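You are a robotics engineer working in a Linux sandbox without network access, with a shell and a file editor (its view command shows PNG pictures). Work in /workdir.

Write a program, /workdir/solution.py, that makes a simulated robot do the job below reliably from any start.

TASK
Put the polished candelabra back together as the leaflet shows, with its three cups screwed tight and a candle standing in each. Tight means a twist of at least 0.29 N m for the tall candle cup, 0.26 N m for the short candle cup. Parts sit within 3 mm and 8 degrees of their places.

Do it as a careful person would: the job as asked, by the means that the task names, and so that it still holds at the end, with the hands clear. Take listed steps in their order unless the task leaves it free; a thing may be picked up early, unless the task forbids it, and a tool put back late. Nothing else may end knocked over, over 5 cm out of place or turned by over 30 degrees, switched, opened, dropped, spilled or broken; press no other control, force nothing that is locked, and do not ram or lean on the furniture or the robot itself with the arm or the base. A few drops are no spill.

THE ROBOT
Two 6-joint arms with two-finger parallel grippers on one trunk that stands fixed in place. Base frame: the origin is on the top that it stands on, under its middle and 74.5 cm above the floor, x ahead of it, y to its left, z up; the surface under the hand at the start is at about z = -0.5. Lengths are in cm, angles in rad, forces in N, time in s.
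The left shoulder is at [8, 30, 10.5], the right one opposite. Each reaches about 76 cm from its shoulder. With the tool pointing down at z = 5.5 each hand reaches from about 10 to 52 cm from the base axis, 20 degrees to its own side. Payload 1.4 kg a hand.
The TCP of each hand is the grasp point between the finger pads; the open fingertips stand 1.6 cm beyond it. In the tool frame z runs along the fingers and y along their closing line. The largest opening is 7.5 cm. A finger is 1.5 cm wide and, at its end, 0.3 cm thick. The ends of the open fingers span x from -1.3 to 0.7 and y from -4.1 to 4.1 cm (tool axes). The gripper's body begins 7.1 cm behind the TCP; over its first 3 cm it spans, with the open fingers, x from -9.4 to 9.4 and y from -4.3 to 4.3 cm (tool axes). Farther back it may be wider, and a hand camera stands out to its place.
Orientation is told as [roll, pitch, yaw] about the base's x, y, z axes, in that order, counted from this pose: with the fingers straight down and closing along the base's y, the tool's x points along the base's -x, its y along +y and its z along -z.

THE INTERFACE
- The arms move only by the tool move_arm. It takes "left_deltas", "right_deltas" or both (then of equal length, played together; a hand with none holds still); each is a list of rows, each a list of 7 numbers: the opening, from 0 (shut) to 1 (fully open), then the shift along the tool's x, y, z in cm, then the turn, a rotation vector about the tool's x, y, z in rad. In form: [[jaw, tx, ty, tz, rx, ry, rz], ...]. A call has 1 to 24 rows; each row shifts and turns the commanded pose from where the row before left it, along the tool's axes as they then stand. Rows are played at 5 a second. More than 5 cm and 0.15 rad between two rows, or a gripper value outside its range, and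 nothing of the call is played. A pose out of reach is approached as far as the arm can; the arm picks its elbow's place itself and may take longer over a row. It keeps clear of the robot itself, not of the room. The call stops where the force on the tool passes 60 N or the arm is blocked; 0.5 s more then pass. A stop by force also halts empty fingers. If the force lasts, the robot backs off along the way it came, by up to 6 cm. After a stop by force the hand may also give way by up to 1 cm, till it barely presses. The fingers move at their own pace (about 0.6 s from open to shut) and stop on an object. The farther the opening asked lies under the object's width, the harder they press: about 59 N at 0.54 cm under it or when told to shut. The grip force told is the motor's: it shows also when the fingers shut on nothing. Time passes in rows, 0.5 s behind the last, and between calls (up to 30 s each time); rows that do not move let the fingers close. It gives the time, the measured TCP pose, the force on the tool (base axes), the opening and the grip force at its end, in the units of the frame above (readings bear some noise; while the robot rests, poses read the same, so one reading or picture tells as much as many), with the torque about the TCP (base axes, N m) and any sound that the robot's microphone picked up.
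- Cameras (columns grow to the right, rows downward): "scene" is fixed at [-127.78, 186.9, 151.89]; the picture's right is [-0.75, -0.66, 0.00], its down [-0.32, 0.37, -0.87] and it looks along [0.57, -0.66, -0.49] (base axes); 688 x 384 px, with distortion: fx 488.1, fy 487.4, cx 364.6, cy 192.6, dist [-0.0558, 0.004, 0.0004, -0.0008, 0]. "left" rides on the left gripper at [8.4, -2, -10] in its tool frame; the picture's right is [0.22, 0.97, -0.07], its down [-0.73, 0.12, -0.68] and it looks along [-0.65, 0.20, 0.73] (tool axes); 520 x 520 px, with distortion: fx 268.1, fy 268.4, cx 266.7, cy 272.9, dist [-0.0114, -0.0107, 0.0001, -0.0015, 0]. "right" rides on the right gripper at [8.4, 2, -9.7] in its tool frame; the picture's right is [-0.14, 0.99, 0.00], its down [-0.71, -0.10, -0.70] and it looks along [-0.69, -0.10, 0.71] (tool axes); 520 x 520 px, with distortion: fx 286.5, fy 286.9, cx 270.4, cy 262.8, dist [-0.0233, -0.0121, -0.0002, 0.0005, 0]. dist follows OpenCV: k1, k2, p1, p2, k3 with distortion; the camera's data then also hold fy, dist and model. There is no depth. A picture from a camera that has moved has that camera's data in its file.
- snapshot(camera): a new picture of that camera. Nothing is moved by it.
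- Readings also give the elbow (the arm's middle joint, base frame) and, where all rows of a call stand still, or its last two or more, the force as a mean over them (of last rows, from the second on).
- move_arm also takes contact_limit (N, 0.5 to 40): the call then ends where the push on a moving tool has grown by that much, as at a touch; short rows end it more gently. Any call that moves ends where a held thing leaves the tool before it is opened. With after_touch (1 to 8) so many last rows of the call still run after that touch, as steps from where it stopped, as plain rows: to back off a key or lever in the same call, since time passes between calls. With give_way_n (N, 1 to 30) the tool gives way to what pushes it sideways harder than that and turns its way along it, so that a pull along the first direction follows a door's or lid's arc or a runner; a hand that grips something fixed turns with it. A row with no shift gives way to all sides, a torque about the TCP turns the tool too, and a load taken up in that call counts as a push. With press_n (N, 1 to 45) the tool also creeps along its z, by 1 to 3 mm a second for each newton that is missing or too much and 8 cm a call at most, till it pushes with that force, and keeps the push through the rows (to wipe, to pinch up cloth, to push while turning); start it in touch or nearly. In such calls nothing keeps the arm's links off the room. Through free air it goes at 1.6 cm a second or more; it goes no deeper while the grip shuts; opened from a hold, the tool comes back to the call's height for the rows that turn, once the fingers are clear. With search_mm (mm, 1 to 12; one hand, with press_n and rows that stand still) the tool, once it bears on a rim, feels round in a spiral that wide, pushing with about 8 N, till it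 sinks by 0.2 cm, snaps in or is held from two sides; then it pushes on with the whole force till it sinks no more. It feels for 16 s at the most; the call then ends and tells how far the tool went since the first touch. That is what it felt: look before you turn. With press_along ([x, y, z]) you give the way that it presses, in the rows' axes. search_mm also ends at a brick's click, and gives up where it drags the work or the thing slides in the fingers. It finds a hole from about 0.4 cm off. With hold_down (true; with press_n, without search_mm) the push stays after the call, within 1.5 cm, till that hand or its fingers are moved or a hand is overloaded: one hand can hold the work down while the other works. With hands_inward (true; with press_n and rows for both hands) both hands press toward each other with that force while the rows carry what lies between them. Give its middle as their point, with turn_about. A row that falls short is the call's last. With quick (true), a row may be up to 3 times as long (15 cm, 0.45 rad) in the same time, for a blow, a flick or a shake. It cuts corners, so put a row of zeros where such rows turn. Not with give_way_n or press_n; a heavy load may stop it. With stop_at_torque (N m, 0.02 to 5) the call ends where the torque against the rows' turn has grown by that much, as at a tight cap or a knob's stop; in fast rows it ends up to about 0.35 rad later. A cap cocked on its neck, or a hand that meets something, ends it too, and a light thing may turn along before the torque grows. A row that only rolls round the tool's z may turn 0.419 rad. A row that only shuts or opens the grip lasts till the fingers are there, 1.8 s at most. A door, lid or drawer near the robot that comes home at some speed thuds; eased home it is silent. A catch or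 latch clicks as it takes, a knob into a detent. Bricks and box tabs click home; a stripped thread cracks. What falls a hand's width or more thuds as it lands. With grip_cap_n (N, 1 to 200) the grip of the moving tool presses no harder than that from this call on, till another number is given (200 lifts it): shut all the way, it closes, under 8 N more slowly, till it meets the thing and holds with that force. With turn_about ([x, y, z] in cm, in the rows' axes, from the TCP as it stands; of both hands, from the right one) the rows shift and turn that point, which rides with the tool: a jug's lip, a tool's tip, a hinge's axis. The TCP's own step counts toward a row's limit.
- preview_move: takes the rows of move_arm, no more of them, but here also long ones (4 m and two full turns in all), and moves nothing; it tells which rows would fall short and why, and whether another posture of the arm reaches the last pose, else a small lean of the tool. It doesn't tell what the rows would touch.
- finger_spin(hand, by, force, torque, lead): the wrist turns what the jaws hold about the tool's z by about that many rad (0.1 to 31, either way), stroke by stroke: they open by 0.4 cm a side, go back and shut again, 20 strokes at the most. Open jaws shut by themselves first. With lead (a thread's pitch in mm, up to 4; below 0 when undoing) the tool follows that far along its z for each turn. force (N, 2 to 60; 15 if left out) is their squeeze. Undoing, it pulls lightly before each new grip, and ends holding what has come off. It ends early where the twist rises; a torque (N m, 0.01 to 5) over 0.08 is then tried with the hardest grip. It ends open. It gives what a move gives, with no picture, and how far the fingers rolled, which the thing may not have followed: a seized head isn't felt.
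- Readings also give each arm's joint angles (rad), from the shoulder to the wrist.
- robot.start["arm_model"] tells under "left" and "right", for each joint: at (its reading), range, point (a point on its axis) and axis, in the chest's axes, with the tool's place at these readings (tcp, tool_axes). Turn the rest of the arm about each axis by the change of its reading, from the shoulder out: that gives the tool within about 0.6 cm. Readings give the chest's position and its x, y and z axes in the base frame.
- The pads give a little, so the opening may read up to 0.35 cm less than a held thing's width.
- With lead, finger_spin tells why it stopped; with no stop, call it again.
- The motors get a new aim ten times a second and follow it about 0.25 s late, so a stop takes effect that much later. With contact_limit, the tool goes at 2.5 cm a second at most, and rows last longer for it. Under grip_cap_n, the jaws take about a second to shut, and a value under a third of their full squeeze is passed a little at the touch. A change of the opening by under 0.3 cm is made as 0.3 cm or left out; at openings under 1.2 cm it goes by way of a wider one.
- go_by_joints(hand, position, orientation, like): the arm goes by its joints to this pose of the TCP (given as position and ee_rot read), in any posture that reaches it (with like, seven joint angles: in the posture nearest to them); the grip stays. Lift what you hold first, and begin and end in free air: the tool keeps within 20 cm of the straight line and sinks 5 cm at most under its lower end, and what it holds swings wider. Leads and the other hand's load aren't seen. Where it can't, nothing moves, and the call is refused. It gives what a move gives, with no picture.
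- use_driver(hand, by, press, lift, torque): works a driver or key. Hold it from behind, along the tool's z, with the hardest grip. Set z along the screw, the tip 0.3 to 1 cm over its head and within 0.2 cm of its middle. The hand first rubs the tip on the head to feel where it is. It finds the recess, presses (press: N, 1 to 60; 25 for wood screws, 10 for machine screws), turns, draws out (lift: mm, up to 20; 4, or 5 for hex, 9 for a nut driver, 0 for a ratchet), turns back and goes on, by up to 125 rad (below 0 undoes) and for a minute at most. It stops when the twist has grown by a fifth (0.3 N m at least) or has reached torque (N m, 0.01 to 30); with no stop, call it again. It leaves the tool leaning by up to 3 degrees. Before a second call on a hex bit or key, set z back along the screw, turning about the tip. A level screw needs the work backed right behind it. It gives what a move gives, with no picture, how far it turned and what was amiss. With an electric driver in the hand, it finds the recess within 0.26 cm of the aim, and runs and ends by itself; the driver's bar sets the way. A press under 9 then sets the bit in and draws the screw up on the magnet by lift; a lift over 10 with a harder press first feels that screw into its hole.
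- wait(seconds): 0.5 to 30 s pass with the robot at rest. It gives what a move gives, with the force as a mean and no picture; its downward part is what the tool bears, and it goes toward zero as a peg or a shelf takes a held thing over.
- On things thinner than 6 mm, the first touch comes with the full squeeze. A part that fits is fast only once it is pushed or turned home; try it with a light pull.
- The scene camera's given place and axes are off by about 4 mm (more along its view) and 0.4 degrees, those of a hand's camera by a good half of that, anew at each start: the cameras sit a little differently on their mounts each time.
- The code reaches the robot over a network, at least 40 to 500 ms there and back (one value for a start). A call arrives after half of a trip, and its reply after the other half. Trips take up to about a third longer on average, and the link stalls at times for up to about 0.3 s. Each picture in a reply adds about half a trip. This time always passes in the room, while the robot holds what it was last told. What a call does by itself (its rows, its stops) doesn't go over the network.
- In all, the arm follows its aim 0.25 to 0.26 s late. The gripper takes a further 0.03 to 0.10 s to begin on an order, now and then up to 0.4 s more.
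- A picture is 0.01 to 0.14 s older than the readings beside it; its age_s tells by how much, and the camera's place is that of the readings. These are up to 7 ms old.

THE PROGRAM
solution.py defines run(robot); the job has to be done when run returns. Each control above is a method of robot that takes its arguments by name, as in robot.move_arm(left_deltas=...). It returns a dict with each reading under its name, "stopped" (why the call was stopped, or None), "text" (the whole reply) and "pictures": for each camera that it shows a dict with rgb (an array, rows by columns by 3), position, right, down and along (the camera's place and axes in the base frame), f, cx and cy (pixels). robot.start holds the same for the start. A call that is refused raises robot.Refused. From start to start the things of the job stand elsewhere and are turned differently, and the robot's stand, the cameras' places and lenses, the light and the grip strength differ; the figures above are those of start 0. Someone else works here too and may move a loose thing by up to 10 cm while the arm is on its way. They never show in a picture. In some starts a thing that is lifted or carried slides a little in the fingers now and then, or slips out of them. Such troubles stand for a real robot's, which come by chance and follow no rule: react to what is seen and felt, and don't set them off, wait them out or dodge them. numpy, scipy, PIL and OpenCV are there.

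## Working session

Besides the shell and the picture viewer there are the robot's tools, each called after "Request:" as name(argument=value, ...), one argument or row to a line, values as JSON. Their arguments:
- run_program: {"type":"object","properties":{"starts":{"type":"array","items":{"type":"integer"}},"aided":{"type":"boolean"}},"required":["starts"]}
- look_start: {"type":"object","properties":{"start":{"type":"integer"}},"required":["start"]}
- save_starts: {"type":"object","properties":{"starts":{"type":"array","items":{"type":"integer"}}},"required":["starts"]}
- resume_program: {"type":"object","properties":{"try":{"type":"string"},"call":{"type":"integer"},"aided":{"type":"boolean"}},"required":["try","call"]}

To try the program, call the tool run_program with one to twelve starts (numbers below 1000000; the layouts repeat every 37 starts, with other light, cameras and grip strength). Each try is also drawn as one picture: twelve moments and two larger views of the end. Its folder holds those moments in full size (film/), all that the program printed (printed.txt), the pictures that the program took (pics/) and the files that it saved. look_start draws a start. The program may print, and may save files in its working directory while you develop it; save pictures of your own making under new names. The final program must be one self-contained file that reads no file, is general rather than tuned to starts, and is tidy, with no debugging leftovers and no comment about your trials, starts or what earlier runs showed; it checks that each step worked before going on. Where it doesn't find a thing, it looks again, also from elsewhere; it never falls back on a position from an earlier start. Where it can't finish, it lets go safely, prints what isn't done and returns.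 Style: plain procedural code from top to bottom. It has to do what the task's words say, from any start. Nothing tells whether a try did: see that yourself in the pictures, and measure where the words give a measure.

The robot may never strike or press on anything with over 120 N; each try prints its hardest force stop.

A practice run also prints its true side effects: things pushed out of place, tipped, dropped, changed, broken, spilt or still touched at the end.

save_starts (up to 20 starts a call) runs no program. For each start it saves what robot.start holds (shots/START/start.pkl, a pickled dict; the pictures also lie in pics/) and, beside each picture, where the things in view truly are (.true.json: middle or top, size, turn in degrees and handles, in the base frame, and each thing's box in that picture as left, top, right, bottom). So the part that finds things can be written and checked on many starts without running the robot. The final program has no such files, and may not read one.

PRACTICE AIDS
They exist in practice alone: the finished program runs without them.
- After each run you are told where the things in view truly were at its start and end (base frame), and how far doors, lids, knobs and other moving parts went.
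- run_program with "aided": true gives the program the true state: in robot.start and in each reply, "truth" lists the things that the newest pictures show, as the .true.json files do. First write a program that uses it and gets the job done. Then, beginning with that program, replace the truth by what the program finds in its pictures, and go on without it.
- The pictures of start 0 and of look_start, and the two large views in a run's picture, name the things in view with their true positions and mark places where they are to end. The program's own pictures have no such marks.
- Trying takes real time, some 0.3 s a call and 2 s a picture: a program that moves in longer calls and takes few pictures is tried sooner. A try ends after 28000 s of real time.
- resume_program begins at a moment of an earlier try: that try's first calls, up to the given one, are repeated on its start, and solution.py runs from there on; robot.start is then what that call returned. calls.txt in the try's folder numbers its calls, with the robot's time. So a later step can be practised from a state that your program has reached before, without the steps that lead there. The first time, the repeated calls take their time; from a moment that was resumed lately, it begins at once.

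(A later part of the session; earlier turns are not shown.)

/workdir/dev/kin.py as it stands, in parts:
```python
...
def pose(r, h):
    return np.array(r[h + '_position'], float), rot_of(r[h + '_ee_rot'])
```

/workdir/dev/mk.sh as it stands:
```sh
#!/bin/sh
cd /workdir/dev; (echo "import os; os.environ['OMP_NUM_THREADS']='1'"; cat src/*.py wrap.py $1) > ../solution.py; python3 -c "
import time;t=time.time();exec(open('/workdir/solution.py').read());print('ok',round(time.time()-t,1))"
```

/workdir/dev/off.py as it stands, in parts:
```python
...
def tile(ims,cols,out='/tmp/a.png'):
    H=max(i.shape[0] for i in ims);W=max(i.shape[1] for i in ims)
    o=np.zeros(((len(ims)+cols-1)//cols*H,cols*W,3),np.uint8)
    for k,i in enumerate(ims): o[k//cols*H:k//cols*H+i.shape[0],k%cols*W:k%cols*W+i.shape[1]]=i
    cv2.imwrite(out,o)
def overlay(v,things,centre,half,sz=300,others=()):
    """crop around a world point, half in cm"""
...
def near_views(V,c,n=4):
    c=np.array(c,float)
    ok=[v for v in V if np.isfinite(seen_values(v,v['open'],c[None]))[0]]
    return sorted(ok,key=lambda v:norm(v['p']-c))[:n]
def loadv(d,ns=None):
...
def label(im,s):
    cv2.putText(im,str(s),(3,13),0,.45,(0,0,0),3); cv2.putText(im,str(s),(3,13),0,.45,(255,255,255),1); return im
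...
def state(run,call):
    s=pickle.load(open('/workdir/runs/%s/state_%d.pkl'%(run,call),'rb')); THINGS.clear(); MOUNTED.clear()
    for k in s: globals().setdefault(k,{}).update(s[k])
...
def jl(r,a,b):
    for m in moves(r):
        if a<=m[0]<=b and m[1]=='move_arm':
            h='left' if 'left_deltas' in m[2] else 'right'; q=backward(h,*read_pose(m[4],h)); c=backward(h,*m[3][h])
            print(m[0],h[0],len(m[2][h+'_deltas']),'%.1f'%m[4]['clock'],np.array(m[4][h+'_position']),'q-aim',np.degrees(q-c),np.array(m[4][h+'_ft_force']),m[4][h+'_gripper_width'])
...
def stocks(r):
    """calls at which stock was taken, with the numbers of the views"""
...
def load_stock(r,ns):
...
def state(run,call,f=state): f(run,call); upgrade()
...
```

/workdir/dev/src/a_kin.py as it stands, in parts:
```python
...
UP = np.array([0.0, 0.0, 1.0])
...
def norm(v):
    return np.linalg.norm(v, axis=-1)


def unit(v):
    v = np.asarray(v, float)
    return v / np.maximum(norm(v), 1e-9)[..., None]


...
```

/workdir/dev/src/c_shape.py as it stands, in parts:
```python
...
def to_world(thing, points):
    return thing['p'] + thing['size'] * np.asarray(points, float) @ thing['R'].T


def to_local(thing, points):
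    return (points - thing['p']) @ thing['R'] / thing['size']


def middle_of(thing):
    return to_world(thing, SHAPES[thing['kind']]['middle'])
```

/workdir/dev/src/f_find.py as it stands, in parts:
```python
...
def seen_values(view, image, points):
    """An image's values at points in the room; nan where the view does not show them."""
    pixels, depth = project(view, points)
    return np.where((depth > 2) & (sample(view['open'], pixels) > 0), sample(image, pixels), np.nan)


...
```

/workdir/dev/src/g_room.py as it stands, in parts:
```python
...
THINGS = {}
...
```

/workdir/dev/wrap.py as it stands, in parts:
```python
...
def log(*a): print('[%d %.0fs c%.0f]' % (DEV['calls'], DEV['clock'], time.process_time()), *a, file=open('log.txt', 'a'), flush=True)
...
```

```bash
cd /workdir/dev; wc -l wrap.py; tail -12 wrap.py | cut -c1-160; tail -36 ../runs/022_start12/solution.py | head -24 | cut -c1-120
```

```text
63 wrap.py
    log('SAVE', tag); pickle.dump({k: globals()[k] for k in STATE}, open('state_%d.pkl' % DEV['calls'], 'wb')); pickle.dump((MOUNT, ERROR, WHITE, WOOD_YELLOW), 
def restore(robot):
    for f in sorted(glob.glob('/workdir/runs/*/state_*.pkl'), reverse=True):
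        s = pickle.load(open(f, 'rb')); r = s['DEV']['r']
        if abs(r['clock'] - robot.start.get('clock', -99)) < 8 and all(norm(np.array(r[h + '_position']) - robot.start[h + '_position']) < 0.05 for h in SIDE):
            for k in STATE: globals()[k].update(s[k])
            if 'room' in THINGS: THINGS['ground'] = dict(THINGS.pop('room'), kind='ground'); THINGS['fence'] = dict(THINGS['board'], kind='fence', size=1.0); TH
            pickle.dump((MOUNT, ERROR, WHITE, WOOD_YELLOW), open('cal.pkl', 'wb')); note_readings(robot.start); log('restored', f, robot.start['clock']); return
    raise RuntimeError('no state for %s' % robot.start['text'])
def rd(h, r=None):
    r = r or DEV['r']; a = ARM[h]
    return 'lag %s F %s T %s w %.2f g %.0f' % (read_pose(r, h)[0] - a['aim'][0], np.array(r[h + '_ft_force']), np.array(r[h + '_ft_torque']), a['width'], r[h + 
    return 'lag %s F %s T %s w %.2f g %.0f' % (read_pose(r, h)[0] - a['aim'][0], np.array(r[h + '_ft_force']), np.array(

class suppress(suppress):
    def __exit__(s, t, e, tb):
        r = super().__exit__(t, e, tb)
        if r: log('suppressed', e)
        return r
def start_dev(robot):
    global begin
    robot = Spy(robot); DEV['tag'] = 'survey'
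    if robot.start.get('clock', 1) > 0:
        restore(robot); begin = lambda robot: None; DEV['troubles'] = []
        return robot, [False] * 99 + [True]
    return robot, [False] * 99
def dev_trouble(trouble):
    log('TROUBLE', DEV['tag'], trouble, traceback.format_exc() if isinstance(trouble, ValueError) else ''); DEV.setdefau
    return DEV['troubles'].count(DEV['tag']) >= 4 or DEV['clock'] > 2400
_run = run
def run(robot):
    try: _run(robot)
    except Exception: log('CRASH', traceback.format_exc())
    log('END', steps_left(), DEV.get('troubles'))
if int(os.getcwd().split('start')[-1] if 'start' in os.getcwd() else 0) // 1000 == 37:
    DROPR = np.random.default_rng(int(os.getcwd().split('start')[-1])); DROPPED = {n: DROPR.choice(['pick_up', 'pick_up'
```

```bash
cd /workdir/dev; tail -35 ../runs/022_start12/solution.py | head -21 | sed 's/\[False\] \* 99 + \[True\]/[False] * 99 + [not FRESH]/' >> wrap.py; tail -4 wrap.py; ./mk.sh main.py; mkdir -p /tmp/x_start37005; cd /tmp/x_start37005; python3 /workdir/solution.py && echo fine
```

```text
def run(robot):
    try: _run(robot)
    except Exception: log('CRASH', traceback.format_exc())
    log('END', steps_left(), DEV.get('troubles'))
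ok 0.5
fine
```

Request:
resume_program(
  try="022_start37005",
  call=152,
  aided=true,
)

```text
start 37005: the program ran to its end; ended at 3390 s after 2007 calls; force stops 0; side effects: none; picture: runs/025_start37005/film.png
truly, at the start (base frame, cm): turned stem middle [20.7, 5.4, 3.3], turned -130.0 degrees; scrolled arm middle [45.7, 13.7, 1.6], turned -57.0 degrees; short striped candle middle [44.6, -26.4, 6.1], turned -24.0 degrees; drip pan middle [32.5, 9.9, 1.0], turned -128.0 degrees; short striped candle middle [44.5, -31.6, 6.1], turned 138.0 degrees; drip pan middle [41.2, -18.1, 1.0], turned 166.0 degrees; short striped candle middle [44.4, -36.9, 6.1], turned 172.0 degrees; tall candle cup middle [25.7, 1.0, 3.0], turned -85.0 degrees; short candle cup middle [18.1, 18.9, 1.2], turned 60.0 degrees; short candle cup middle [24.6, -13.3, 1.8], turned -5.0 degrees; green project board middle [35.5, -7.1, 1.1], turned -91.0 degrees; candelabra foot middle [35.5, -7.1, 6.0], turned -91.0 degrees; candelabra leaflet middle [63.5, -7.7, 12.8], turned -91.0 degrees; tumbler middle [33.8, 68.1, 21.5], turned 140.0 degrees; yellow t-shirt middle [24.3, -64.9, 1.7], its own corners (two of the hem, then the upper outer ends) [[19.3, -67.1, -0.1], [24.8, -64.3, -0.3], [27.5, -71.1, -0.3], [20.2, -53.3, -0.3]], the middle of its top edge [29.0, -61.4, -0.3], 22% lying open
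truly, at the end (base frame, cm): turned stem middle [35.4, -6.8, 6.3], turned -140.0 degrees; scrolled arm middle [35.4, -6.8, 10.3], turned 85.0 degrees; short striped candle middle [36.0, 1.5, 18.4], turned -135.0 degrees; drip pan middle [36.1, 1.5, 10.9], turned -122.0 degrees; short striped candle middle [35.4, -6.9, 19.5], turned -128.0 degrees; drip pan middle [34.7, -15.2, 10.9], turned -155.0 degrees; short striped candle middle [34.0, -14.0, 18.2], turned 133.0 degrees; tall candle cup middle [35.4, -6.9, 13.3], turned -85.0 degrees; short candle cup middle [36.0, 1.5, 12.9], turned -23.0 degrees; short candle cup middle [34.7, -15.2, 12.8], turned -110.0 degrees; candelabra foot middle [35.4, -6.9, 6.0], turned -92.0 degrees; green project board middle [35.4, -6.9, 1.1], turned -91.0 degrees; candelabra leaflet middle [63.6, -7.7, 12.8], turned -91.0 degrees; citrus press lever middle [47.7, 70.7, 53.2], turned to -0.0 degrees (shut 0.0, open 62.0); tumbler middle [33.8, 68.1, 21.5], turned 140.0 degrees
truly, parts that move: citrus press lever turns from 0 (shut) to 62 (open) degrees: -0 at the start, -0 to -0 on the way, -0 at the end
Taking a new look: the arm did not stay as it was put
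Taking a new look: dropped
Taking a new look: dropped
Taking a new look: dropped
Taking a new look: dropped
Taking a new look: dropped
Taking a new look: dropped
Taking a new look: the candle cannot be put down as it is held
Taking a new look: the candle is no longer where it was
Taking a new look: dropped
Taking a new look: the left arm is held back
Taking a new look: dropped
Taking a new look: the candle does not go on
Taking a new look: the fingers did not close on the candle
Taking a new look: the candle is no longer where it was
Taking a new look: the fingers did not close on the candle
Not done: right candle
```

Request:
resume_program(
  try="022_start37000",
  call=615,
  aided=true,
)

```text
start 37000: the program ran to its end; ended at 2182 s after 719 calls; force stops 0; side effects: none; picture: runs/026_start37000/film.png
truly, at the start (base frame, cm): turned stem middle [19.9, 1.2, 3.2], turned -64.0 degrees; scrolled arm middle [48.1, 20.7, 1.5], turned -94.0 degrees; short striped candle middle [41.3, -16.0, 6.0], turned -115.0 degrees; drip pan middle [30.3, 27.2, 0.9], turned 72.0 degrees; short striped candle middle [41.1, -21.1, 6.0], turned -28.0 degrees; drip pan middle [46.5, -10.6, 0.9], turned 120.0 degrees; short striped candle middle [40.8, -26.3, 6.0], turned -98.0 degrees; tall candle cup middle [19.8, -22.2, 2.9], turned -26.0 degrees; short candle cup middle [15.3, 25.0, 0.9], turned -20.0 degrees; short candle cup middle [28.6, -32.3, 0.9], turned 149.0 degrees; green project board middle [32.9, 3.3, 1.1], turned -93.0 degrees; candelabra foot middle [32.9, 3.3, 5.9], turned -93.0 degrees; candelabra leaflet middle [60.9, 1.9, 12.8], turned -93.0 degrees; yellow t-shirt middle [20.2, -54.2, 1.7], its own corners (two of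 the hem, then the upper outer ends) [[15.1, -56.3, -0.2], [20.7, -53.6, -0.3], [23.2, -60.5, -0.4], [16.4, -42.5, -0.3]], the middle of its top edge [25.0, -50.9, -0.3], 22% lying open
truly, at the end (base frame, cm): turned stem middle [32.9, 3.3, 6.2], turned -86.0 degrees; scrolled arm middle [32.9, 3.2, 10.2], turned -95.0 degrees; short striped candle middle [33.6, 11.5, 18.1], turned -56.0 degrees; drip pan middle [33.5, 11.4, 10.7], turned 29.0 degrees; short striped candle middle [57.5, -51.1, 0.5], turned 110.0 degrees; drip pan middle [32.2, -5.1, 10.7], turned 126.0 degrees; short striped candle middle [32.8, 3.2, 19.1], turned -53.0 degrees; tall candle cup middle [32.9, 3.2, 13.0], turned -62.0 degrees; short candle cup middle [33.6, 11.5, 12.6], turned -160.0 degrees; short candle cup middle [32.2, -5.0, 12.6], turned 60.0 degrees; candelabra foot middle [32.9, 3.2, 5.9], turned -93.0 degrees; green project board middle [32.9, 3.3, 1.1], turned -93.0 degrees; candelabra leaflet middle [60.9, 1.9, 12.8], turned -93.0 degrees
Taking a new look: no hand can get at the short cup
Taking a new look: no hand can get at the short cup
Taking a new look: no hand can get at the short cup
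Taking a new look: dropped
Taking a new look: dropped
Taking a new look: dropped
Taking a new look: no candle was found
Taking a new look: no candle was found
Taking a new look: no candle was found
Taking a new look: no candle was found
Taking a new look: the candle is no longer where it was
Not done: right candle
```

```bash
cd /workdir/dev; cat > ev <<'E'
#!/bin/sh
for r in /workdir/runs/$1*; do echo == $(basename $r); grep -E "TROUBLE|DROP|END|CRASH|SAID|suppressed|nudge|Error${2:+|$2}" $r/log.txt | sed 's/ [0-9]*s c[0-9]*\]//; s/^\[//; s/  */ /g; s/\[ /[/g; s/ \]/]/g; s/; the commanded pose.*//; s/\b0\.\([0-9]\)/.\1/g; s/array//g' | cut -c1-${3:-150}; done
E
chmod +x ev; ./ev 025 'plan '; ./ev 026 'plan '
```

```text
== 025_start37005
187 plan arm left [.56 0. 1.3 1.3 .4 0. 1.57] -18.5 here -5.7 slant .0 refused 0 (([26.3 , -31.77, 1.55]), ([0. , -.77, .64]))
226 TROUBLE arm the arm did not stay as it was put 
263 plan arm right [.95 .15 1. 2.7 0. -.1 0.] -4.8 here -.0 slant .0 refused 0 (([28.59, -22.78, .31]), ([0., 0., 1.]))
293 plan arm right [.95 .15 1. 2.7 0. .6 0.] -3.4 here -.0 slant .0 refused 0 None
351 plan tall cup right [4.5 -.25 .6 2.9 0. .6 0.] -.0 here -.0 slant .0 refused 0 None
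365 DROP pick_up [25.31 .84 7.85]
367 TROUBLE tall cup dropped 
405 plan tall cup left [4.5 -.25 .6 2.9 0. 1.9 0.] -3.0 here -1.6 slant .0 refused 0 (([28.59, -20.41, 1.43]), ([0. , -.91, .41]))
439 plan tall cup right [4.5 -.25 .6 2.9 0. .6 0.] -.1 here -.1 slant .0 refused 0 None
488 plan left pan left [.95 .15 1. 5. 0. .6 0.] -.2 here -.0 slant .0 refused 0 None
502 DROP flip [33.22 12.76 5.98]
505 TROUBLE left pan dropped 
544 plan left pan left [.95 .15 1. 5. 0. .6 0.] -.2 here -.0 slant .0 refused 0 None
585 plan right pan right [.95 .15 1. 5. 0. .2 0.] -1.5 here -.8 slant .0 refused 0 None
601 DROP sweep [40.68 -17.53 13.43]
602 SAID None heard: thud
603 TROUBLE right pan dropped 
643 plan right pan right [.95 .15 1. 5. 0. .1 0.] -1.9 here -.6 slant .0 refused 0 None
689 plan left cup left [2.9 -.25 .6 2.9 0. .9 0.] -1.4 here -.0 slant .0 refused 0 None
707 DROP sweep [25.9 12.7 8.91]
709 TROUBLE left cup dropped 
750 plan left cup left [2.9 -.25 .6 2.9 0. 1.8 0.] -2.8 here -.0 slant .0 refused 0 (([28.86, 17.57, 1.44]), ([.5 , .86, .14]))
780 plan left cup left [2.9 -.25 .6 2.9 0. .8 0.] -1.3 here -.1 slant .0 refused 0 None
826 plan right cup right [2.9 -.25 .6 2.9 0. .8 0.] -1.7 here -.4 slant .0 refused 0 None
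838 DROP sweep [22.7 -11.34 10.69]
840 TROUBLE right cup dropped 
879 plan right cup right [2.9 -.25 .6 2.9 0. 2. 0.] -2.8 here -.0 slant .0 refused 0 (([28.86, 17.57, 1.44]), ([.5 , .86, .14]))
917 plan right cup left [2.9 -.25 .6 2.9 0. .9 0.] -1.4 here -.1 slant .0 refused 0 None
967 plan left candle right [6.5 -.2 .2 2. 0. .6 0.] -.0 here -.0 slant .0 refused 0 None
982 DROP sweep [47.02 -20. 21.79]
983 SAID None heard: thud
984 TROUBLE left candle dropped 
1025 plan left candle right [6. 0. .9 2. .4 -1.6 0.] -8.2 here -5.3 slant .0 refused 0 (([29.23, -25.75, 1.31]), ([-.5 , -.87, 0.]))
1041 TROUBLE left candle the candle cannot be put down as it is held 
1043 suppressed the candle cannot be put down as it is held
1043 suppressed the candle cannot be put down as it is held
1043 suppressed the candle cannot be put down as it is held
1043 suppressed the candle cannot be put down as it is held
1043 suppressed the candle cannot be put down as it is held
1043 suppressed the candle cannot be put down as it is held
1043 suppressed the candle cannot be put down as it is held
1043 suppressed the candle cannot be put down as it is held
1043 suppressed the candle cannot be put down as it is held
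1043 suppressed the candle cannot be put down as it is held
1043 suppressed the candle cannot be put down as it is held
1043 suppressed the candle cannot be put down as it is held
1043 suppressed the candle cannot be put down as it is held
1043 suppressed the candle cannot be put down as it is held
1043 suppressed the candle cannot be put down as it is held
1043 suppressed the candle cannot be put down as it is held
1043 suppressed the candle cannot be put down as it is held
1043 suppressed the candle cannot be put down as it is held
1043 suppressed the candle cannot be put down as it is held
1043 suppressed the candle cannot be put down as it is held
1043 suppressed the candle cannot be put down as it is held
1043 suppressed the candle cannot be put down as it is held
1043 suppressed the candle cannot be put down as it is held
1043 suppressed the candle cannot be put down as it is held
1043 suppressed the candle cannot be put down as it is held
1043 suppressed the candle cannot be put down as it is held
1043 suppressed the candle cannot be put down as it is held
1043 suppressed the candle cannot be put down as it is held
1043 suppressed the candle cannot be put down as it is held
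1043 suppressed the candle cannot be put down as it is held
1043 suppressed the candle cannot be put down as it is held
1043 suppressed the candle cannot be put down as it is held
1043 suppressed the candle cannot be put down as it is held
1043 suppressed the candle cannot be put down as it is held
1043 suppressed the candle cannot be put down as it is held
1043 suppressed the candle cannot be put down as it is held
1043 suppressed the candle cannot be put down as it is held
1043 suppressed the candle cannot be put down as it is held
1043 suppressed the candle cannot be put down as it is held
1043 suppressed the candle cannot be put down as it is held
1043 suppressed the candle cannot be put down as it is held
1043 suppressed the candle cannot be put down as it is held
1043 suppressed the candle cannot be put down as it is held
1043 suppressed the candle cannot be put down as it is held
1043 suppressed the candle cannot be put down as it is held
1043 suppressed the candle cannot be put down as it is held
1043 suppressed the candle cannot be put down as it is held
1043 suppressed the candle cannot be put down as it is held
1043 suppressed the candle cannot be put down as it is held
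1043 suppressed the candle cannot be put down as it is held
1043 suppressed the candle cannot be put down as it is held
1043 suppressed the candle cannot be put down as it is held
1043 suppressed the candle cannot be put down as it is held
1043 suppressed the candle cannot be put down as it is held
1043 suppressed the candle cannot be put down as it is held
1043 suppressed the candle cannot be put down as it is held
1043 suppressed the candle cannot be put down as it is held
1043 suppressed the candle cannot be put down as it is held
1043 suppressed the candle cannot be put down as it is held
1043 suppressed the candle cannot be put down as it is held
1043 suppressed the candle cannot be put down as it is held
1043 suppressed the candle cannot be put down as it is held
1043 suppressed the candle cannot be put down as it is held
1043 suppressed the candle cannot be put down as it is held
1043 suppressed the candle cannot be put down as it is held
1043 suppressed the candle cannot be put down as it is held
1043 suppressed the candle cannot be put down as it is held
1043 suppressed the candle cannot be put down as it is held
1043 suppressed the candle cannot be put down as it is held
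1043 suppressed the candle cannot be put down as it is held
1043 suppressed the candle cannot be put down as it is held
1043 suppressed the candle cannot be put down as it is held
1043 suppressed the candle cannot be put down as it is held
1043 suppressed the candle cannot be put down as it is held
1043 suppressed the candle cannot be put down as it is held
1043 suppressed the candle cannot be put down as it is held
1043 suppressed the candle cannot be put down as it is held
1043 suppressed the candle cannot be put down as it is held
1043 suppressed the candle cannot be put down as it is held
1043 suppressed the candle cannot be put down as it is held
1043 suppressed the candle cannot be put down as it is held
1043 suppressed the candle cannot be put down as it is held
1043 suppressed the candle cannot be put down as it is held
1043 suppressed the candle cannot be put down as it is held
1043 suppressed the candle cannot be put down as it is held
1043 suppressed the candle cannot be put down as it is held
1043 suppressed the candle cannot be put down as it is held
1043 suppressed the candle cannot be put down as it is held
1043 suppressed the candle cannot be put down as it is held
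1043 suppressed the candle cannot be put down as it is held
1043 suppressed the candle cannot be put down as it is held
1043 suppressed the candle cannot be put down as it is held
1043 suppressed the candle cannot be put down as it is held
1043 suppressed the candle cannot be put down as it is held
1043 suppressed the candle cannot be put down as it is held
1043 suppressed the candle cannot be put down as it is held
1043 suppressed the candle cannot be put down as it is held
1043 suppressed the candle cannot be put down as it is held
1043 suppressed the candle cannot be put down as it is held
1043 suppressed the candle cannot be put down as it is held
1044 suppressed the candle cannot be put down as it is held
1044 suppressed the candle cannot be put down as it is held
1044 suppressed the candle cannot be put down as it is held
1044 suppressed the candle cannot be put down as it is held
1044 suppressed the candle cannot be put down as it is held
1044 suppressed the candle cannot be put down as it is held
1044 suppressed the candle cannot be put down as it is held
1044 suppressed the candle cannot be put down as it is held
1044 suppressed the candle cannot be put down as it is held
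1044 suppressed the candle cannot be put down as it is held
1044 suppressed the candle cannot be put down as it is held
1044 suppressed the candle cannot be put down as it is held
1044 suppressed the candle cannot be put down as it is held
1044 suppressed the candle cannot be put down as it is held
1044 suppressed the candle cannot be put down as it is held
1044 suppressed the candle cannot be put down as it is held
1044 suppressed the candle cannot be put down as it is held
1044 suppressed the candle cannot be put down as it is held
1044 suppressed the candle cannot be put down as it is held
1044 suppressed the candle cannot be put down as it is held
1044 suppressed the candle cannot be put down as it is held
1044 suppressed the candle cannot be put down as it is held
1044 suppressed the candle cannot be put down as it is held
1044 suppressed the candle cannot be put down as it is held
1044 suppressed the candle cannot be put down as it is held
1044 suppressed the candle cannot be put down as it is held
1044 suppressed the candle cannot be put down as it is held
1044 suppressed the candle cannot be put down as it is held
1044 suppressed the candle cannot be put down as it is held
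1044 suppressed the candle cannot be put down as it is held
1044 suppressed the candle cannot be put down as it is held
1044 suppressed the candle cannot be put down as it is held
1044 suppressed the candle cannot be put down as it is held
1044 suppressed the candle cannot be put down as it is held
1044 suppressed the candle cannot be put down as it is held
1044 suppressed the candle cannot be put down as it is held
1044 suppressed the candle cannot be put down as it is held
1044 suppressed the candle cannot be put down as it is held
1044 suppressed the candle cannot be put down as it is held
1044 suppressed the candle cannot be put down as it is held
1044 suppressed the candle cannot be put down as it is held
1044 suppressed the candle cannot be put down as it is held
1044 suppressed the candle cannot be put down as it is held
1044 suppressed the candle cannot be put down as it is held
1044 suppressed the candle cannot be put down as it is held
1044 suppressed the candle cannot be put down as it is held
1044 suppressed the candle cannot be put down as it is held
1044 suppressed the candle cannot be put down as it is held
1044 suppressed the candle cannot be put down as it is held
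1044 suppressed the candle cannot be put down as it is held
1044 suppressed the candle cannot be put down as it is held
1044 suppressed the candle cannot be put down as it is held
1044 suppressed the candle cannot be put down as it is held
1044 suppressed the candle cannot be put down as it is held
1044 suppressed the candle cannot be put down as it is held
1044 suppressed the candle cannot be put down as it is held
1044 suppressed the candle cannot be put down as it is held
1044 suppressed the candle cannot be put down as it is held
1044 suppressed the candle cannot be put down as it is held
1044 suppressed the candle cannot be put down as it is held
1044 suppressed the candle cannot be put down as it is held
1044 suppressed the candle cannot be put down as it is held
1044 suppressed the candle cannot be put down as it is held
1044 suppressed the candle cannot be put down as it is held
1044 suppressed the candle cannot be put down as it is held
1044 suppressed the candle cannot be put down as it is held
1044 suppressed the candle cannot be put down as it is held
1044 suppressed the candle cannot be put down as it is held
1044 suppressed the candle cannot be put down as it is held
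1044 suppressed the candle cannot be put down as it is held
1044 suppressed the candle cannot be put down as it is held
1044 suppressed the candle cannot be put down as it is held
1044 suppressed the candle cannot be put down as it is held
1044 suppressed the candle cannot be put down as it is held
1044 suppressed the candle cannot be put down as it is held
1044 suppressed the candle cannot be put down as it is held
1044 suppressed the candle cannot be put down as it is held
1044 suppressed the candle cannot be put down as it is held
1044 suppressed the candle cannot be put down as it is held
1044 suppressed the candle cannot be put down as it is held
1044 suppressed the candle cannot be put down as it is held
1044 suppressed the candle cannot be put down as it is held
1044 suppressed the candle cannot be put down as it is held
1044 suppressed the candle cannot be put down as it is held
1044 suppressed the candle cannot be put down as it is held
1044 suppressed the candle cannot be put down as it is held
1044 suppressed the candle cannot be put down as it is held
1044 suppressed the candle cannot be put down as it is held
1044 suppressed the candle cannot be put down as it is held
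1044 suppressed the candle cannot be put down as it is held
1044 suppressed the candle cannot be put down as it is held
1044 suppressed the candle cannot be put down as it is held
1044 suppressed the candle cannot be put down as it is held
1044 suppressed the candle cannot be put down as it is held
1044 suppressed the candle cannot be put down as it is held
1044 suppressed the candle cannot be put down as it is held
1044 suppressed the candle cannot be put down as it is held
1044 suppressed the candle cannot be put down as it is held
1044 suppressed the candle cannot be put down as it is held
1044 suppressed the candle cannot be put down as it is held
1080 plan left candle right [6. 0. .9 2. .4 2.3 0.] -4.3 here -1.4 slant .0 refused 0 (([20.54, 6.45, 1.31]), ([.87, .5 , 0.]))
1125 plan left candle left [6. 0. .9 2. .4 1.1 0.] -1.7 here -.9 slant .0 refused 0 None
1127 TROUBLE left candle the candle is no longer where it was 
1163 plan left candle left [6. 0. .9 2. .4 1.1 0.] -3.0 here -2.2 slant .0 refused 0 None
1215 plan middle candle right [6.5 -.2 .2 2. 0. .6 0.] -.0 here -.0 slant .0 refused 0 None
1230 DROP sweep [48.31 -25.07 23.04]
1231 SAID None heard: thud
1232 TROUBLE middle candle dropped 
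1272 plan middle candle right [6. 0. .9 2. .4 1.8 0.] -4.0 here -1.2 slant .0 refused 0 (([22.64, 4.35, 1.31]), ([.5 , .87, 0.]))
1304 plan middle candle left [6. 0. .9 2. .4 -.9 0.] -1.9 here -.5 slant .0 refused 0 (([29.8 , 19.2 , .31]), ([0., 0., 1.]))
1332 TROUBLE middle candle the left arm is held back 
1351 SAID None heard: thud
1389 plan middle candle left [6. 0. .9 2. .4 -.9 0.] -1.8 here -.4 slant .0 refused 0 (([29.8 , 19.2 , .31]), ([0., 0., 1.]))
1427 plan middle candle right [6.5 -.2 .2 2. 0. .6 0.] -.0 here -.0 slant .0 refused 0 None
1477 plan right candle right [6.5 -.2 .2 2. 0. .6 0.] -.0 here -.0 slant .0 refused 0 None
1491 DROP pick_up [43.67 -36.75 11.13]
1493 TROUBLE right candle dropped 
1495 SAID stopped in row 4 (right hand): the held thing left the tool
1495 suppressed a move was stopped: stopped in row 4 (right hand): the held thing left the tool
1550 plan right candle right [6. 0. .9 2. .4 1.1 0.] -3.9 here -3.1 slant .0 refused 0 None
1633 plan right candle right [6.5 -.2 .2 2. 0. .6 0.] -.0 here -.0 slant .0 refused 0 None
1916 TROUBLE right candle the candle does not go on 
1965 plan right candle right [6.5 -.2 .2 2. 0. .7 0.] -.1 here -.0 slant .0 refused 0 None
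2049 plan right candle right [6. 0. .9 2. .4 -1. 0.] -2.2 here -.8 slant .0 refused 0 (([25.51, 9.32, .31]), ([0., 0., 1.]))
2065 TROUBLE right candle the fingers did not close on the candle 
2104 plan right candle right [6.5 -.2 .2 2. 0. 1.1 0.] -1.7 here -1.2 slant .0 refused 0 None
2107 TROUBLE right candle the candle is no longer where it was 
2148 plan right candle right [9. 0. .9 2. 2. -.6 0.] -3.4 here -2.0 slant .0 refused 0 (([25.51, 9.32, .31]), ([0., 0., 1.]))
2159 TROUBLE right candle the fingers did not close on the candle 
2159 END ['right candle'] ['arm', 'tall cup', 'left pan', 'right pan', 'left cup', 'right cup', 'left candle', 'left candle', 'left candle', 'middle c
== 026_start37000
647 TROUBLE left cup no hand can get at the short cup 
682 TROUBLE left cup no hand can get at the short cup 
718 TROUBLE left cup no hand can get at the short cup 
753 plan left cup right [.4 0. 1. 2.1 2.5 -.9 0.] -8.6 here -5.8 slant .0 refused 0 (([24.13, 20.81, 1.52]), ([-.5 , -.86, .14]))
791 plan left cup left [2.9 -.25 .6 2.9 0. .9 0.] -1.5 here -.1 slant .0 refused 0 None
842 plan right cup right [2.9 -.25 .6 2.9 0. 1.2 0.] -2.3 here -.1 slant .0 refused 0 None
852 DROP pick_up [28.45 -32.76 5.98]
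854 TROUBLE right cup dropped 
895 plan right cup right [2.9 -.25 .6 2.9 0. 1.3 0.] -2.9 here -.0 slant .0 refused 0 (([24.66, -19.9 , 1.52]), ([-.5 , .86, .14]))
925 plan right cup right [2.9 -.25 .6 2.9 0. 1.1 0.] -1.5 here -.1 slant .0 refused 0 None
975 plan left candle right [6.5 -.2 .2 2. 0. .7 0.] -.2 here -.0 slant .0 refused 0 None
990 DROP pick_up [41.36 -16.25 10.96]
992 TROUBLE left candle dropped 
1031 plan left candle right [6.5 -.2 .2 2. 0. .8 0.] -.2 here -.0 slant .0 refused 0 None
1079 plan middle candle right [6.5 -.2 .2 2. 0. .6 0.] -.0 here -.0 slant .0 refused 0 None
1093 DROP sweep [43.07 -15.62 19.8]
1094 SAID None heard: thud
1095 TROUBLE middle candle dropped 
1139 plan middle candle right [6.5 -.2 .2 2. 0. .6 0.] -.0 here -.0 slant .0 refused 0 None
1183 TROUBLE right candle no candle was found 
1223 TROUBLE right candle no candle was found 
1259 TROUBLE right candle no candle was found 
1295 TROUBLE right candle no candle was found 
1332 plan right candle right [6.5 -.2 .2 2. 0. .6 0.] -.6 here -.6 slant .0 refused 0 None
1334 TROUBLE right candle the candle is no longer where it was 
1334 END ['right candle'] ['left cup', 'left cup', 'left cup', 'right cup', 'left candle', 'middle candle', 'right candle', 'right candle', 'right can
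```

```bash
cd /workdir/dev; sed -i 's/ | cut -c1-${3:-150}/ | cut -c1-${3:-150} | uniq -f1/' ev; sed -i 's/ | cut -c1-${5:-190}/ | cut -c1-${5:-190} | uniq -f1/' lg; ./lg 025_start37005 1020 1082 'down|near|foot|seat|arm \[' 150; ./lg 025_start37005 1540 1552 'down|near|foot|seat|arm \[' 150; cat > /tmp/q.py <<'E'
exec(open('/workdir/dev/off.py').read())
r='025_start37005'; S=stocks(r); ims=[]
for c in [k for k in S if 1020<k<1082 or 1540<k<1640]:
    V,T=load_stock(r,S[c]); state(r,c); n='left candle' if c<1100 else 'right candle'; t=THINGS[n]
    print(c,middle_of(t),t['R'][:,2],[(x['c'],x['tilt']) for x in T if x['kind']==t['kind'] and norm(x['c']-middle_of(t))<5])
    ims+=[label(overlay(v,[t],middle_of(t),8,300),v['n']) for v in near_views(V,middle_of(t),4)]
tile(ims,4)
E
OMP_NUM_THREADS=1 python3 /tmp/q.py
```

```text
1024 STOCK ['candle likely .90', 'candle likely .81', 'candle resting .89']
1024 found left candle [38.9 -14.43 1.42] [-.92 -.4 .01]
1024 found middle candle [43.83 -31.6 6.14] [0. 0. 1.]
1024 found right candle [43.68 -36.86 6.21] [0. 0. 1.]
1024 SAVE before left candle
1025 plan left candle right [6. 0. .9 2. .4 -1.6 0.] -8.2 here -5.3 slant .0 refused 0 (array([29.23, -25.75, 1.31]), array([-.5 , -.87, 0.]))
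1027 pick look left candle 311 .95 [-.03 .22 .13] [-.3 -1.2 -.1]
1034 pick look left candle 312 .91 [-.03 .05 -.11] [-.5 1.4 .5]
1038 at grip [-.03 -.06 .09] lag [-.03 -.57 .96] F [3.5 -6.4 19.3] T [-.24 -.3 -.04] w 2.99 g 0
1039 shut [-.04 -.09 -.05] lag [-.05 -.6 .82] F [2.2 -4. 15.6] T [-.05 -.22 -.03] w 1.89 g 23
1041 held 313 .87 [.11 -.17 1.03] [1.2 -5.8 -1.7]
1079 STOCK ['candle likely .87', 'candle likely .85', 'candle anyhow .50']
1079 found left candle [31.34 -8.18 14.91] [1. -.03 -.04]
1079 found middle candle [43.78 -31.59 6.13] [-0. .01 1.]
1079 found right candle [43.63 -36.81 6.1] [-0. -0. 1.]
1079 SAVE before left candle
1080 plan left candle right [6. 0. .9 2. .4 2.3 0.] -4.3 here -1.4 slant .0 refused 0 (array([20.54, 6.45, 1.31]), array([.87, .5 , 0.]))
1082 pick look left candle 330 .50 [-.23 -2.21 .11] [-.1 1.1 16.3]
1549 STOCK ['candle anyhow .61']
1549 found right candle [52.1 -33.77 1.07] [.13 -.99 .01]
1549 SAVE before right candle
1550 plan right candle right [6. 0. .9 2. .4 1.1 0.] -3.9 here -3.1 slant .0 refused 0 None
1552 pick look right candle 453 .75 [.87 -.19 -.07] [-.4 -.8 -3.9]
1024 [ 38.9  -14.43   1.42] [-0.92 -0.4   0.01] [(array([ 38.86, -14.31,   1.36]), 90)]
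1079 [31.34 -8.18 14.91] [ 1.   -0.03 -0.04] []
1549 [ 52.1  -33.77   1.07] [ 0.13 -0.99  0.01] [(array([ 52.44, -33.76,   0.56]), 90)]
1632 [ 35.34 -15.46  19.66] [-0.01  0.    1.  ] [(array([ 35.25, -15.37,  18.36]), 180)]
```

View /tmp/a.png

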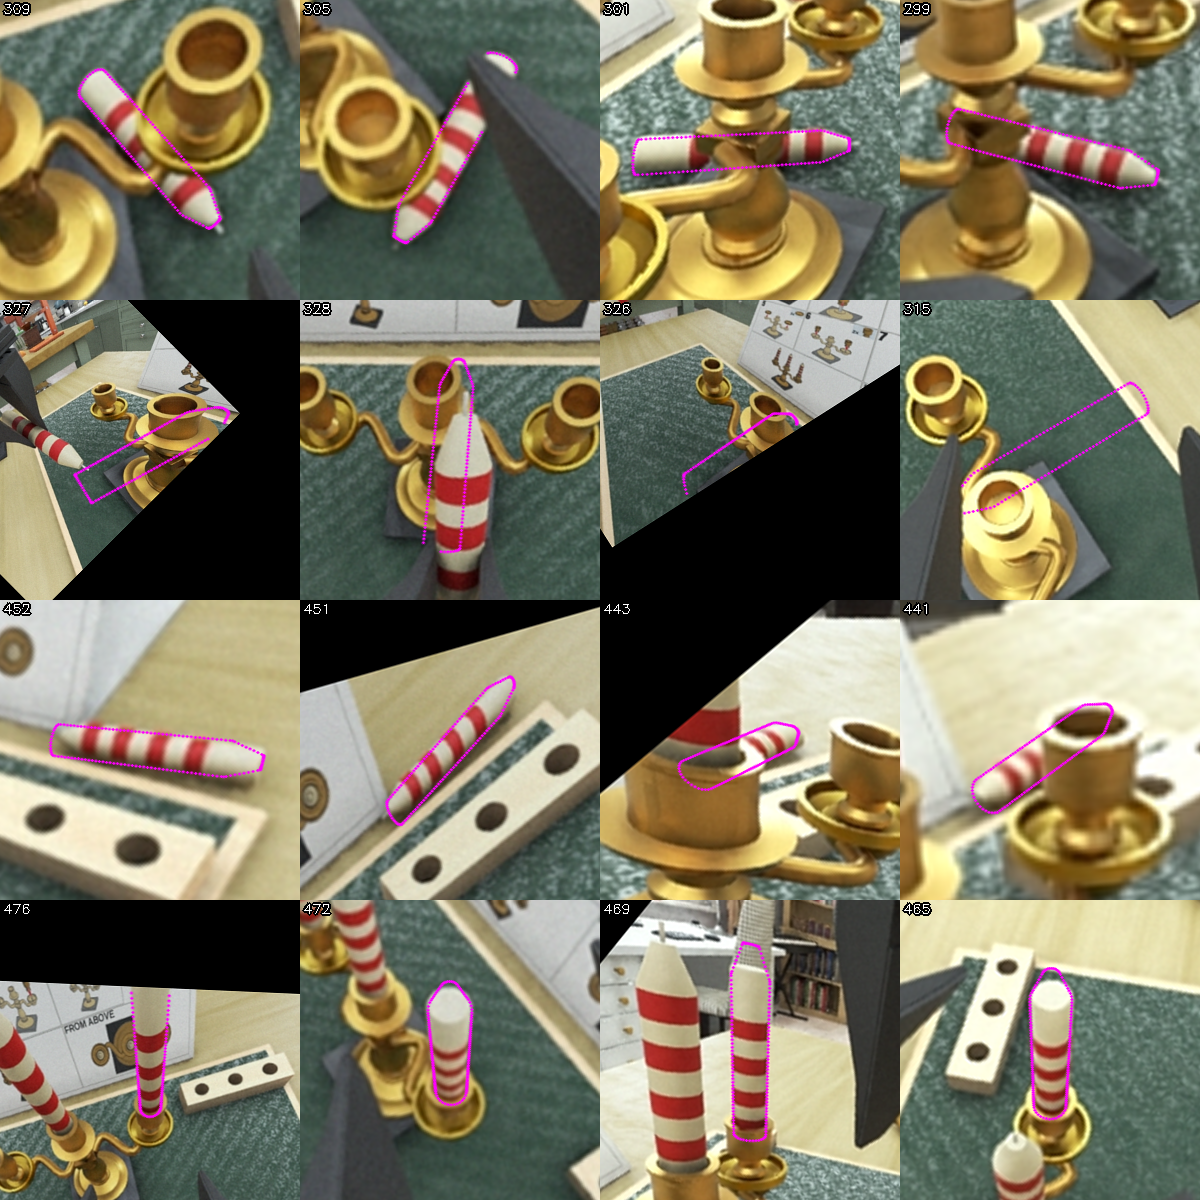

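```bash
cd /workdir/dev; ./lg 025_start37005 1318 1352 'down [0-9.-]|near|foot|seat|arm \[' 150; cat > /tmp/q.py <<'E'
exec(open('/workdir/dev/off.py').read())
for r in ['021_start%d'%k for k in (0,2,3,5,9,11)]+['022_start%d'%k for k in (12,13,14)]:
    V,T=load_stock(r,list(range(16))); E=[]
    for n in 'left candle','middle candle','right candle':
        t=THINGS[n]; t=dict(t,p=np.r_[t['p'][:2],THINGS['board']['p'][2]])
        for v in near_views(V,middle_of(t),4):
            z=np.arange(2.4,10.5,.02); d=unit(to_local(t,v['p'])*[1,1,0])
            s=seen_values(v,v['rgb'][...,1].copy(),to_world(t,d+z[:,None]*UP))
            if np.isnan(s).any(): continue
            b=s>(np.percentile(s,15)+np.percentile(s,75))/2; e=z[1:][b[1:]!=b[:-1]]
            if len(e)==8: E.append(e)
    print(r,len(E),np.median(E,0),'%.3f'%t['size'],[round(THINGS[n]['p'][2]-t['p'][2],2) for n in ('left candle','middle candle','right candle')])
r='025_start37005'; loadv(r,[]); jl(r,1322,1333)
E
OMP_NUM_THREADS=1 python3 /tmp/q.py | sed 's/np.float64//g'; cat ../runs/02*/log.txt | grep 'at grip' | sed 's/.* F \[\([^]]*\)\].*/\1/' | awk '{print int($3/3)*3}' | sort -n | uniq -c | tr '\n' ';'
```

```text
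1318 at grip [.12 -.08 .03] lag [-.48 -.53 .42] F [.2 -1.1 2.9] T [.01 .08 -.03] w 3.61 g 0
1319 shut [.17 .08 .03] lag [-.43 -.37 .42] F [-1.9 -.3 2.4] T [0. .04 .02] w 1.89 g 23
1321 held 395 .73 [.22 .01 0.] [-.1 -.8 1.5]
1325 watch d 12.9 along -.55 up .61
1327 held 396 .66 [.45 -.04 .15] [2.8 -4.6 -2.3]
1330 held 398 .56 [.18 .08 -.14] [1.1 -1.7 10.2]
1332 TROUBLE middle candle the left arm is held back 
1351 SAID None heard: thud
021_start0 9 [2.5  3.84 4.9  5.92 7.02 8.   8.94 9.9 ] 0.987 [(0.09), (0.11), (0.13)]
021_start2 7 [ 2.76  4.    5.1   6.06  7.2   8.14  9.1  10.04] 1.042 [(0.06), (0.23), (0.15)]
021_start3 9 [2.52 3.78 4.88 5.86 7.02 7.94 8.98 9.86] 1.021 [(0.07), (0.01), (-0.04)]
021_start5 9 [2.52 3.86 4.94 5.92 7.04 8.02 9.   9.92] 1.003 [(-0.03), (0.05), (0.07)]
021_start9 9 [2.56 3.82 4.92 5.86 7.06 7.94 8.98 9.86] 0.969 [(0.01), (-0.02), (-0.08)]
021_start11 8 [2.51 3.85 4.92 5.91 6.99 7.98 8.92 9.87] 1.043 [(-0.12), (-0.17), (-0.24)]
022_start12 6 [2.63 3.9  5.   5.96 7.12 8.05 9.07 9.95] 1.025 [(0.04), (0.09), (0.07)]
022_start13 7 [2.52 3.86 4.92 5.88 7.08 7.98 8.96 9.88] 0.978 [(0.04), (0.01), (-0.05)]
022_start14 8 [2.68 3.98 5.06 6.01 7.15 8.07 9.05 9.95] 1.026 [(0.23), (0.13), (0.03)]
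1322 l 14 2127.0 [25.22 16.29  9.27] q-aim [ 25.84   5.93  -0.06   9.54   7.39 -82.56] [-0.1  0.4  0.4] 1.89
1323 l 13 2130.2 [30.6  19.8  11.79] q-aim [ 18.53   4.36  -0.02   6.92   5.14 -58.46] [-0.4  0.7 -0.6] 1.89
1324 r 21 2136.9 [30.11 10.3  35.35] q-aim [  81.26   25.66   54.36 -114.35   54.5    97.25] [ 0.1 -0.9  0.6] 7.5
1325 r 9 2139.4 [30.49 12.86  8.58] q-aim [ 0.68 23.3   8.77  8.59 -0.18 13.27] [0.  0.6 0.5] 7.5
1328 l 4 2141.5 [30.7  20.18  8.65] q-aim [ 0.98  8.36  0.61 -1.42  0.25  3.13] [-0.4 -0.2 -0.2] 1.89
1331 l 2 2143.3 [30.93 20.02  8.52] q-aim [ 0.45  2.71 -0.14  1.29  2.25  1.08] [0.3 1.4 5.1] 1.89
1332 l 2 2144.4 [30.82 19.77  8.39] q-aim [-0.25 -0.06 -0.03  1.87  2.23  0.22] [0.7 1.  8.3] 1.89
1333 l 1 2145.2 [30.82 19.76  8.4 ] q-aim [-0.07 -0.56 -0.09  3.38  3.8   0.02] [1.4 1.  7.6] 1.89
    196 0;      7 3;      3 6;      2 9;      2 12;      2 15;      3 18;      2 21;      1 24;      1 48;
```

```bash
cd /workdir/dev; for f in ../runs/02*/log.txt; do awk -v f=$(basename $(dirname $f)) '/ plan /{p=$0} /pick look/{l=$0} /at grip/{s=$0; sub(/.* F \[/,"",s); sub(/\].*/,"",s); split(s,a," "); if(a[3]>8){print f, p; print "    ", $0}}' $f; done | sed 's/ [0-9]*s c[0-9]*\]//; s/  */ /g; s/\[ /[/g; s/ \]/]/g; s/\b0\.\([0-9]\)/.\1/g; s/refused.*//; s/ g [0-9]*$//' | paste - - | cut -c1-200
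```

```text
021_start0 [431 plan left cup left [2.9 0. .8 2.9 1.6 0.] -5.0 	 [445 at grip [-0. -.14 0.] lag [.47 -.7 .65] F [4.5 -12.8 49.5] T [-.31 -.98 -.25] w 4.35
021_start10 [39 plan stem left [2.2 -.1 .4 3.5 .6 0.] -.9 	 [51 at grip [-.02 -.02 .07] lag [.07 .41 .43] F [-5. 8.4 19.] T [.25 -.44 .24] w 5.08
021_start10 [363 plan left pan left [.95 .15 1. 5. .6 0.] -.2 	 [373 at grip [-.04 -.04 -.01] lag [.27 -.17 .29] F [-5.9 .2 12.3] T [.25 -.2 .19] w 6.53
021_start4 [482 plan right pan right [.95 .15 1. 5. .5 0.] -.9 	 [497 at grip [.01 -.08 -0.] lag [.09 -1.2 .41] F [3. -7.6 23.2] T [-.27 .78 .28] w 6.45
021_start5 [455 plan right pan right [.95 .15 1. 5. .1 0.] -1.5 	 [469 at grip [-.03 .07 -.02] lag [-.07 .26 .45] F [.3 2.7 8.8] T [-.09 0. -.04] w 6.55
021_start6 [577 plan right pan left [.95 .15 1. 5. .6 0.] -.1 	 [591 at grip [.13 -.01 .04] lag [1.4 -.31 1.26] F [1.2 2. 9.3] T [.09 -.26 .1] w 6.83
021_start6 [919 plan right cup left [2.9 -.25 .6 2.9 .9 0.] -1.3 	 [933 at grip [-.16 -.05 .09] lag [-.61 -.3 1.14] F [-4. 8.3 26.6] T [2.43 -1.85 1.09] w 4.65
021_start7 [395 plan left pan left [.95 .15 1. 5. .6 0.] -.2 	 [409 at grip [-.24 .05 -.21] lag [-1.11 -.07 -.32] F [-8.6 4.3 15.8] T [-.41 .3 -.34] w 6.78
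021_start8 [568 plan left pan left [.95 .15 1. 5. .6 0.] -.2 	 [581 at grip [.02 .04 -.02] lag [-.8 .73 -.19] F [-11. 3.7 19.2] T [.35 -.01 .19] w 6.63
021_start8 [616 plan right pan right [.95 .15 1. 5. .4 0.] -2.2 	 [626 at grip [0. -.05 .05] lag [-.45 -.75 .87] F [-4.9 -3.1 17.7] T [-.28 -.26 -.34] w 6.35
022_start37000 [558 plan left cup right [2.9 0. .8 2.9 -1. 0.] -5.8 	 [573 at grip [.06 -.01 .12] lag [.4 -.38 1.33] F [1.2 -14.1 23.] T [-.39 -.47 -.23] w 4.30
025_start37005 [689 plan left cup left [2.9 -.25 .6 2.9 0. .9 0.] -1.4 here -.0 slant .0 	 [703 at grip [-.13 .1 .08] lag [-.22 .82 .44] F [3.5 -1. 9.2] T [.15 -.19 -.07] w 4.51
025_start37005 [1025 plan left candle right [6. 0. .9 2. .4 -1.6 0.] -8.2 here -5.3 slant .0 	 [1038 at grip [-.03 -.06 .09] lag [-.03 -.57 .96] F [3.5 -6.4 19.3] T [-.24 -.3 -.04] w 2.99
025_start37005 [2049 plan right candle right [6. 0. .9 2. .4 -1. 0.] -2.2 here -.8 slant .0 	 [2063 at grip [-.26 .13 .09] lag [-1.2 .7 .76] F [0. -1.1 12.9] T [0. .27 0.] w 3.61
```

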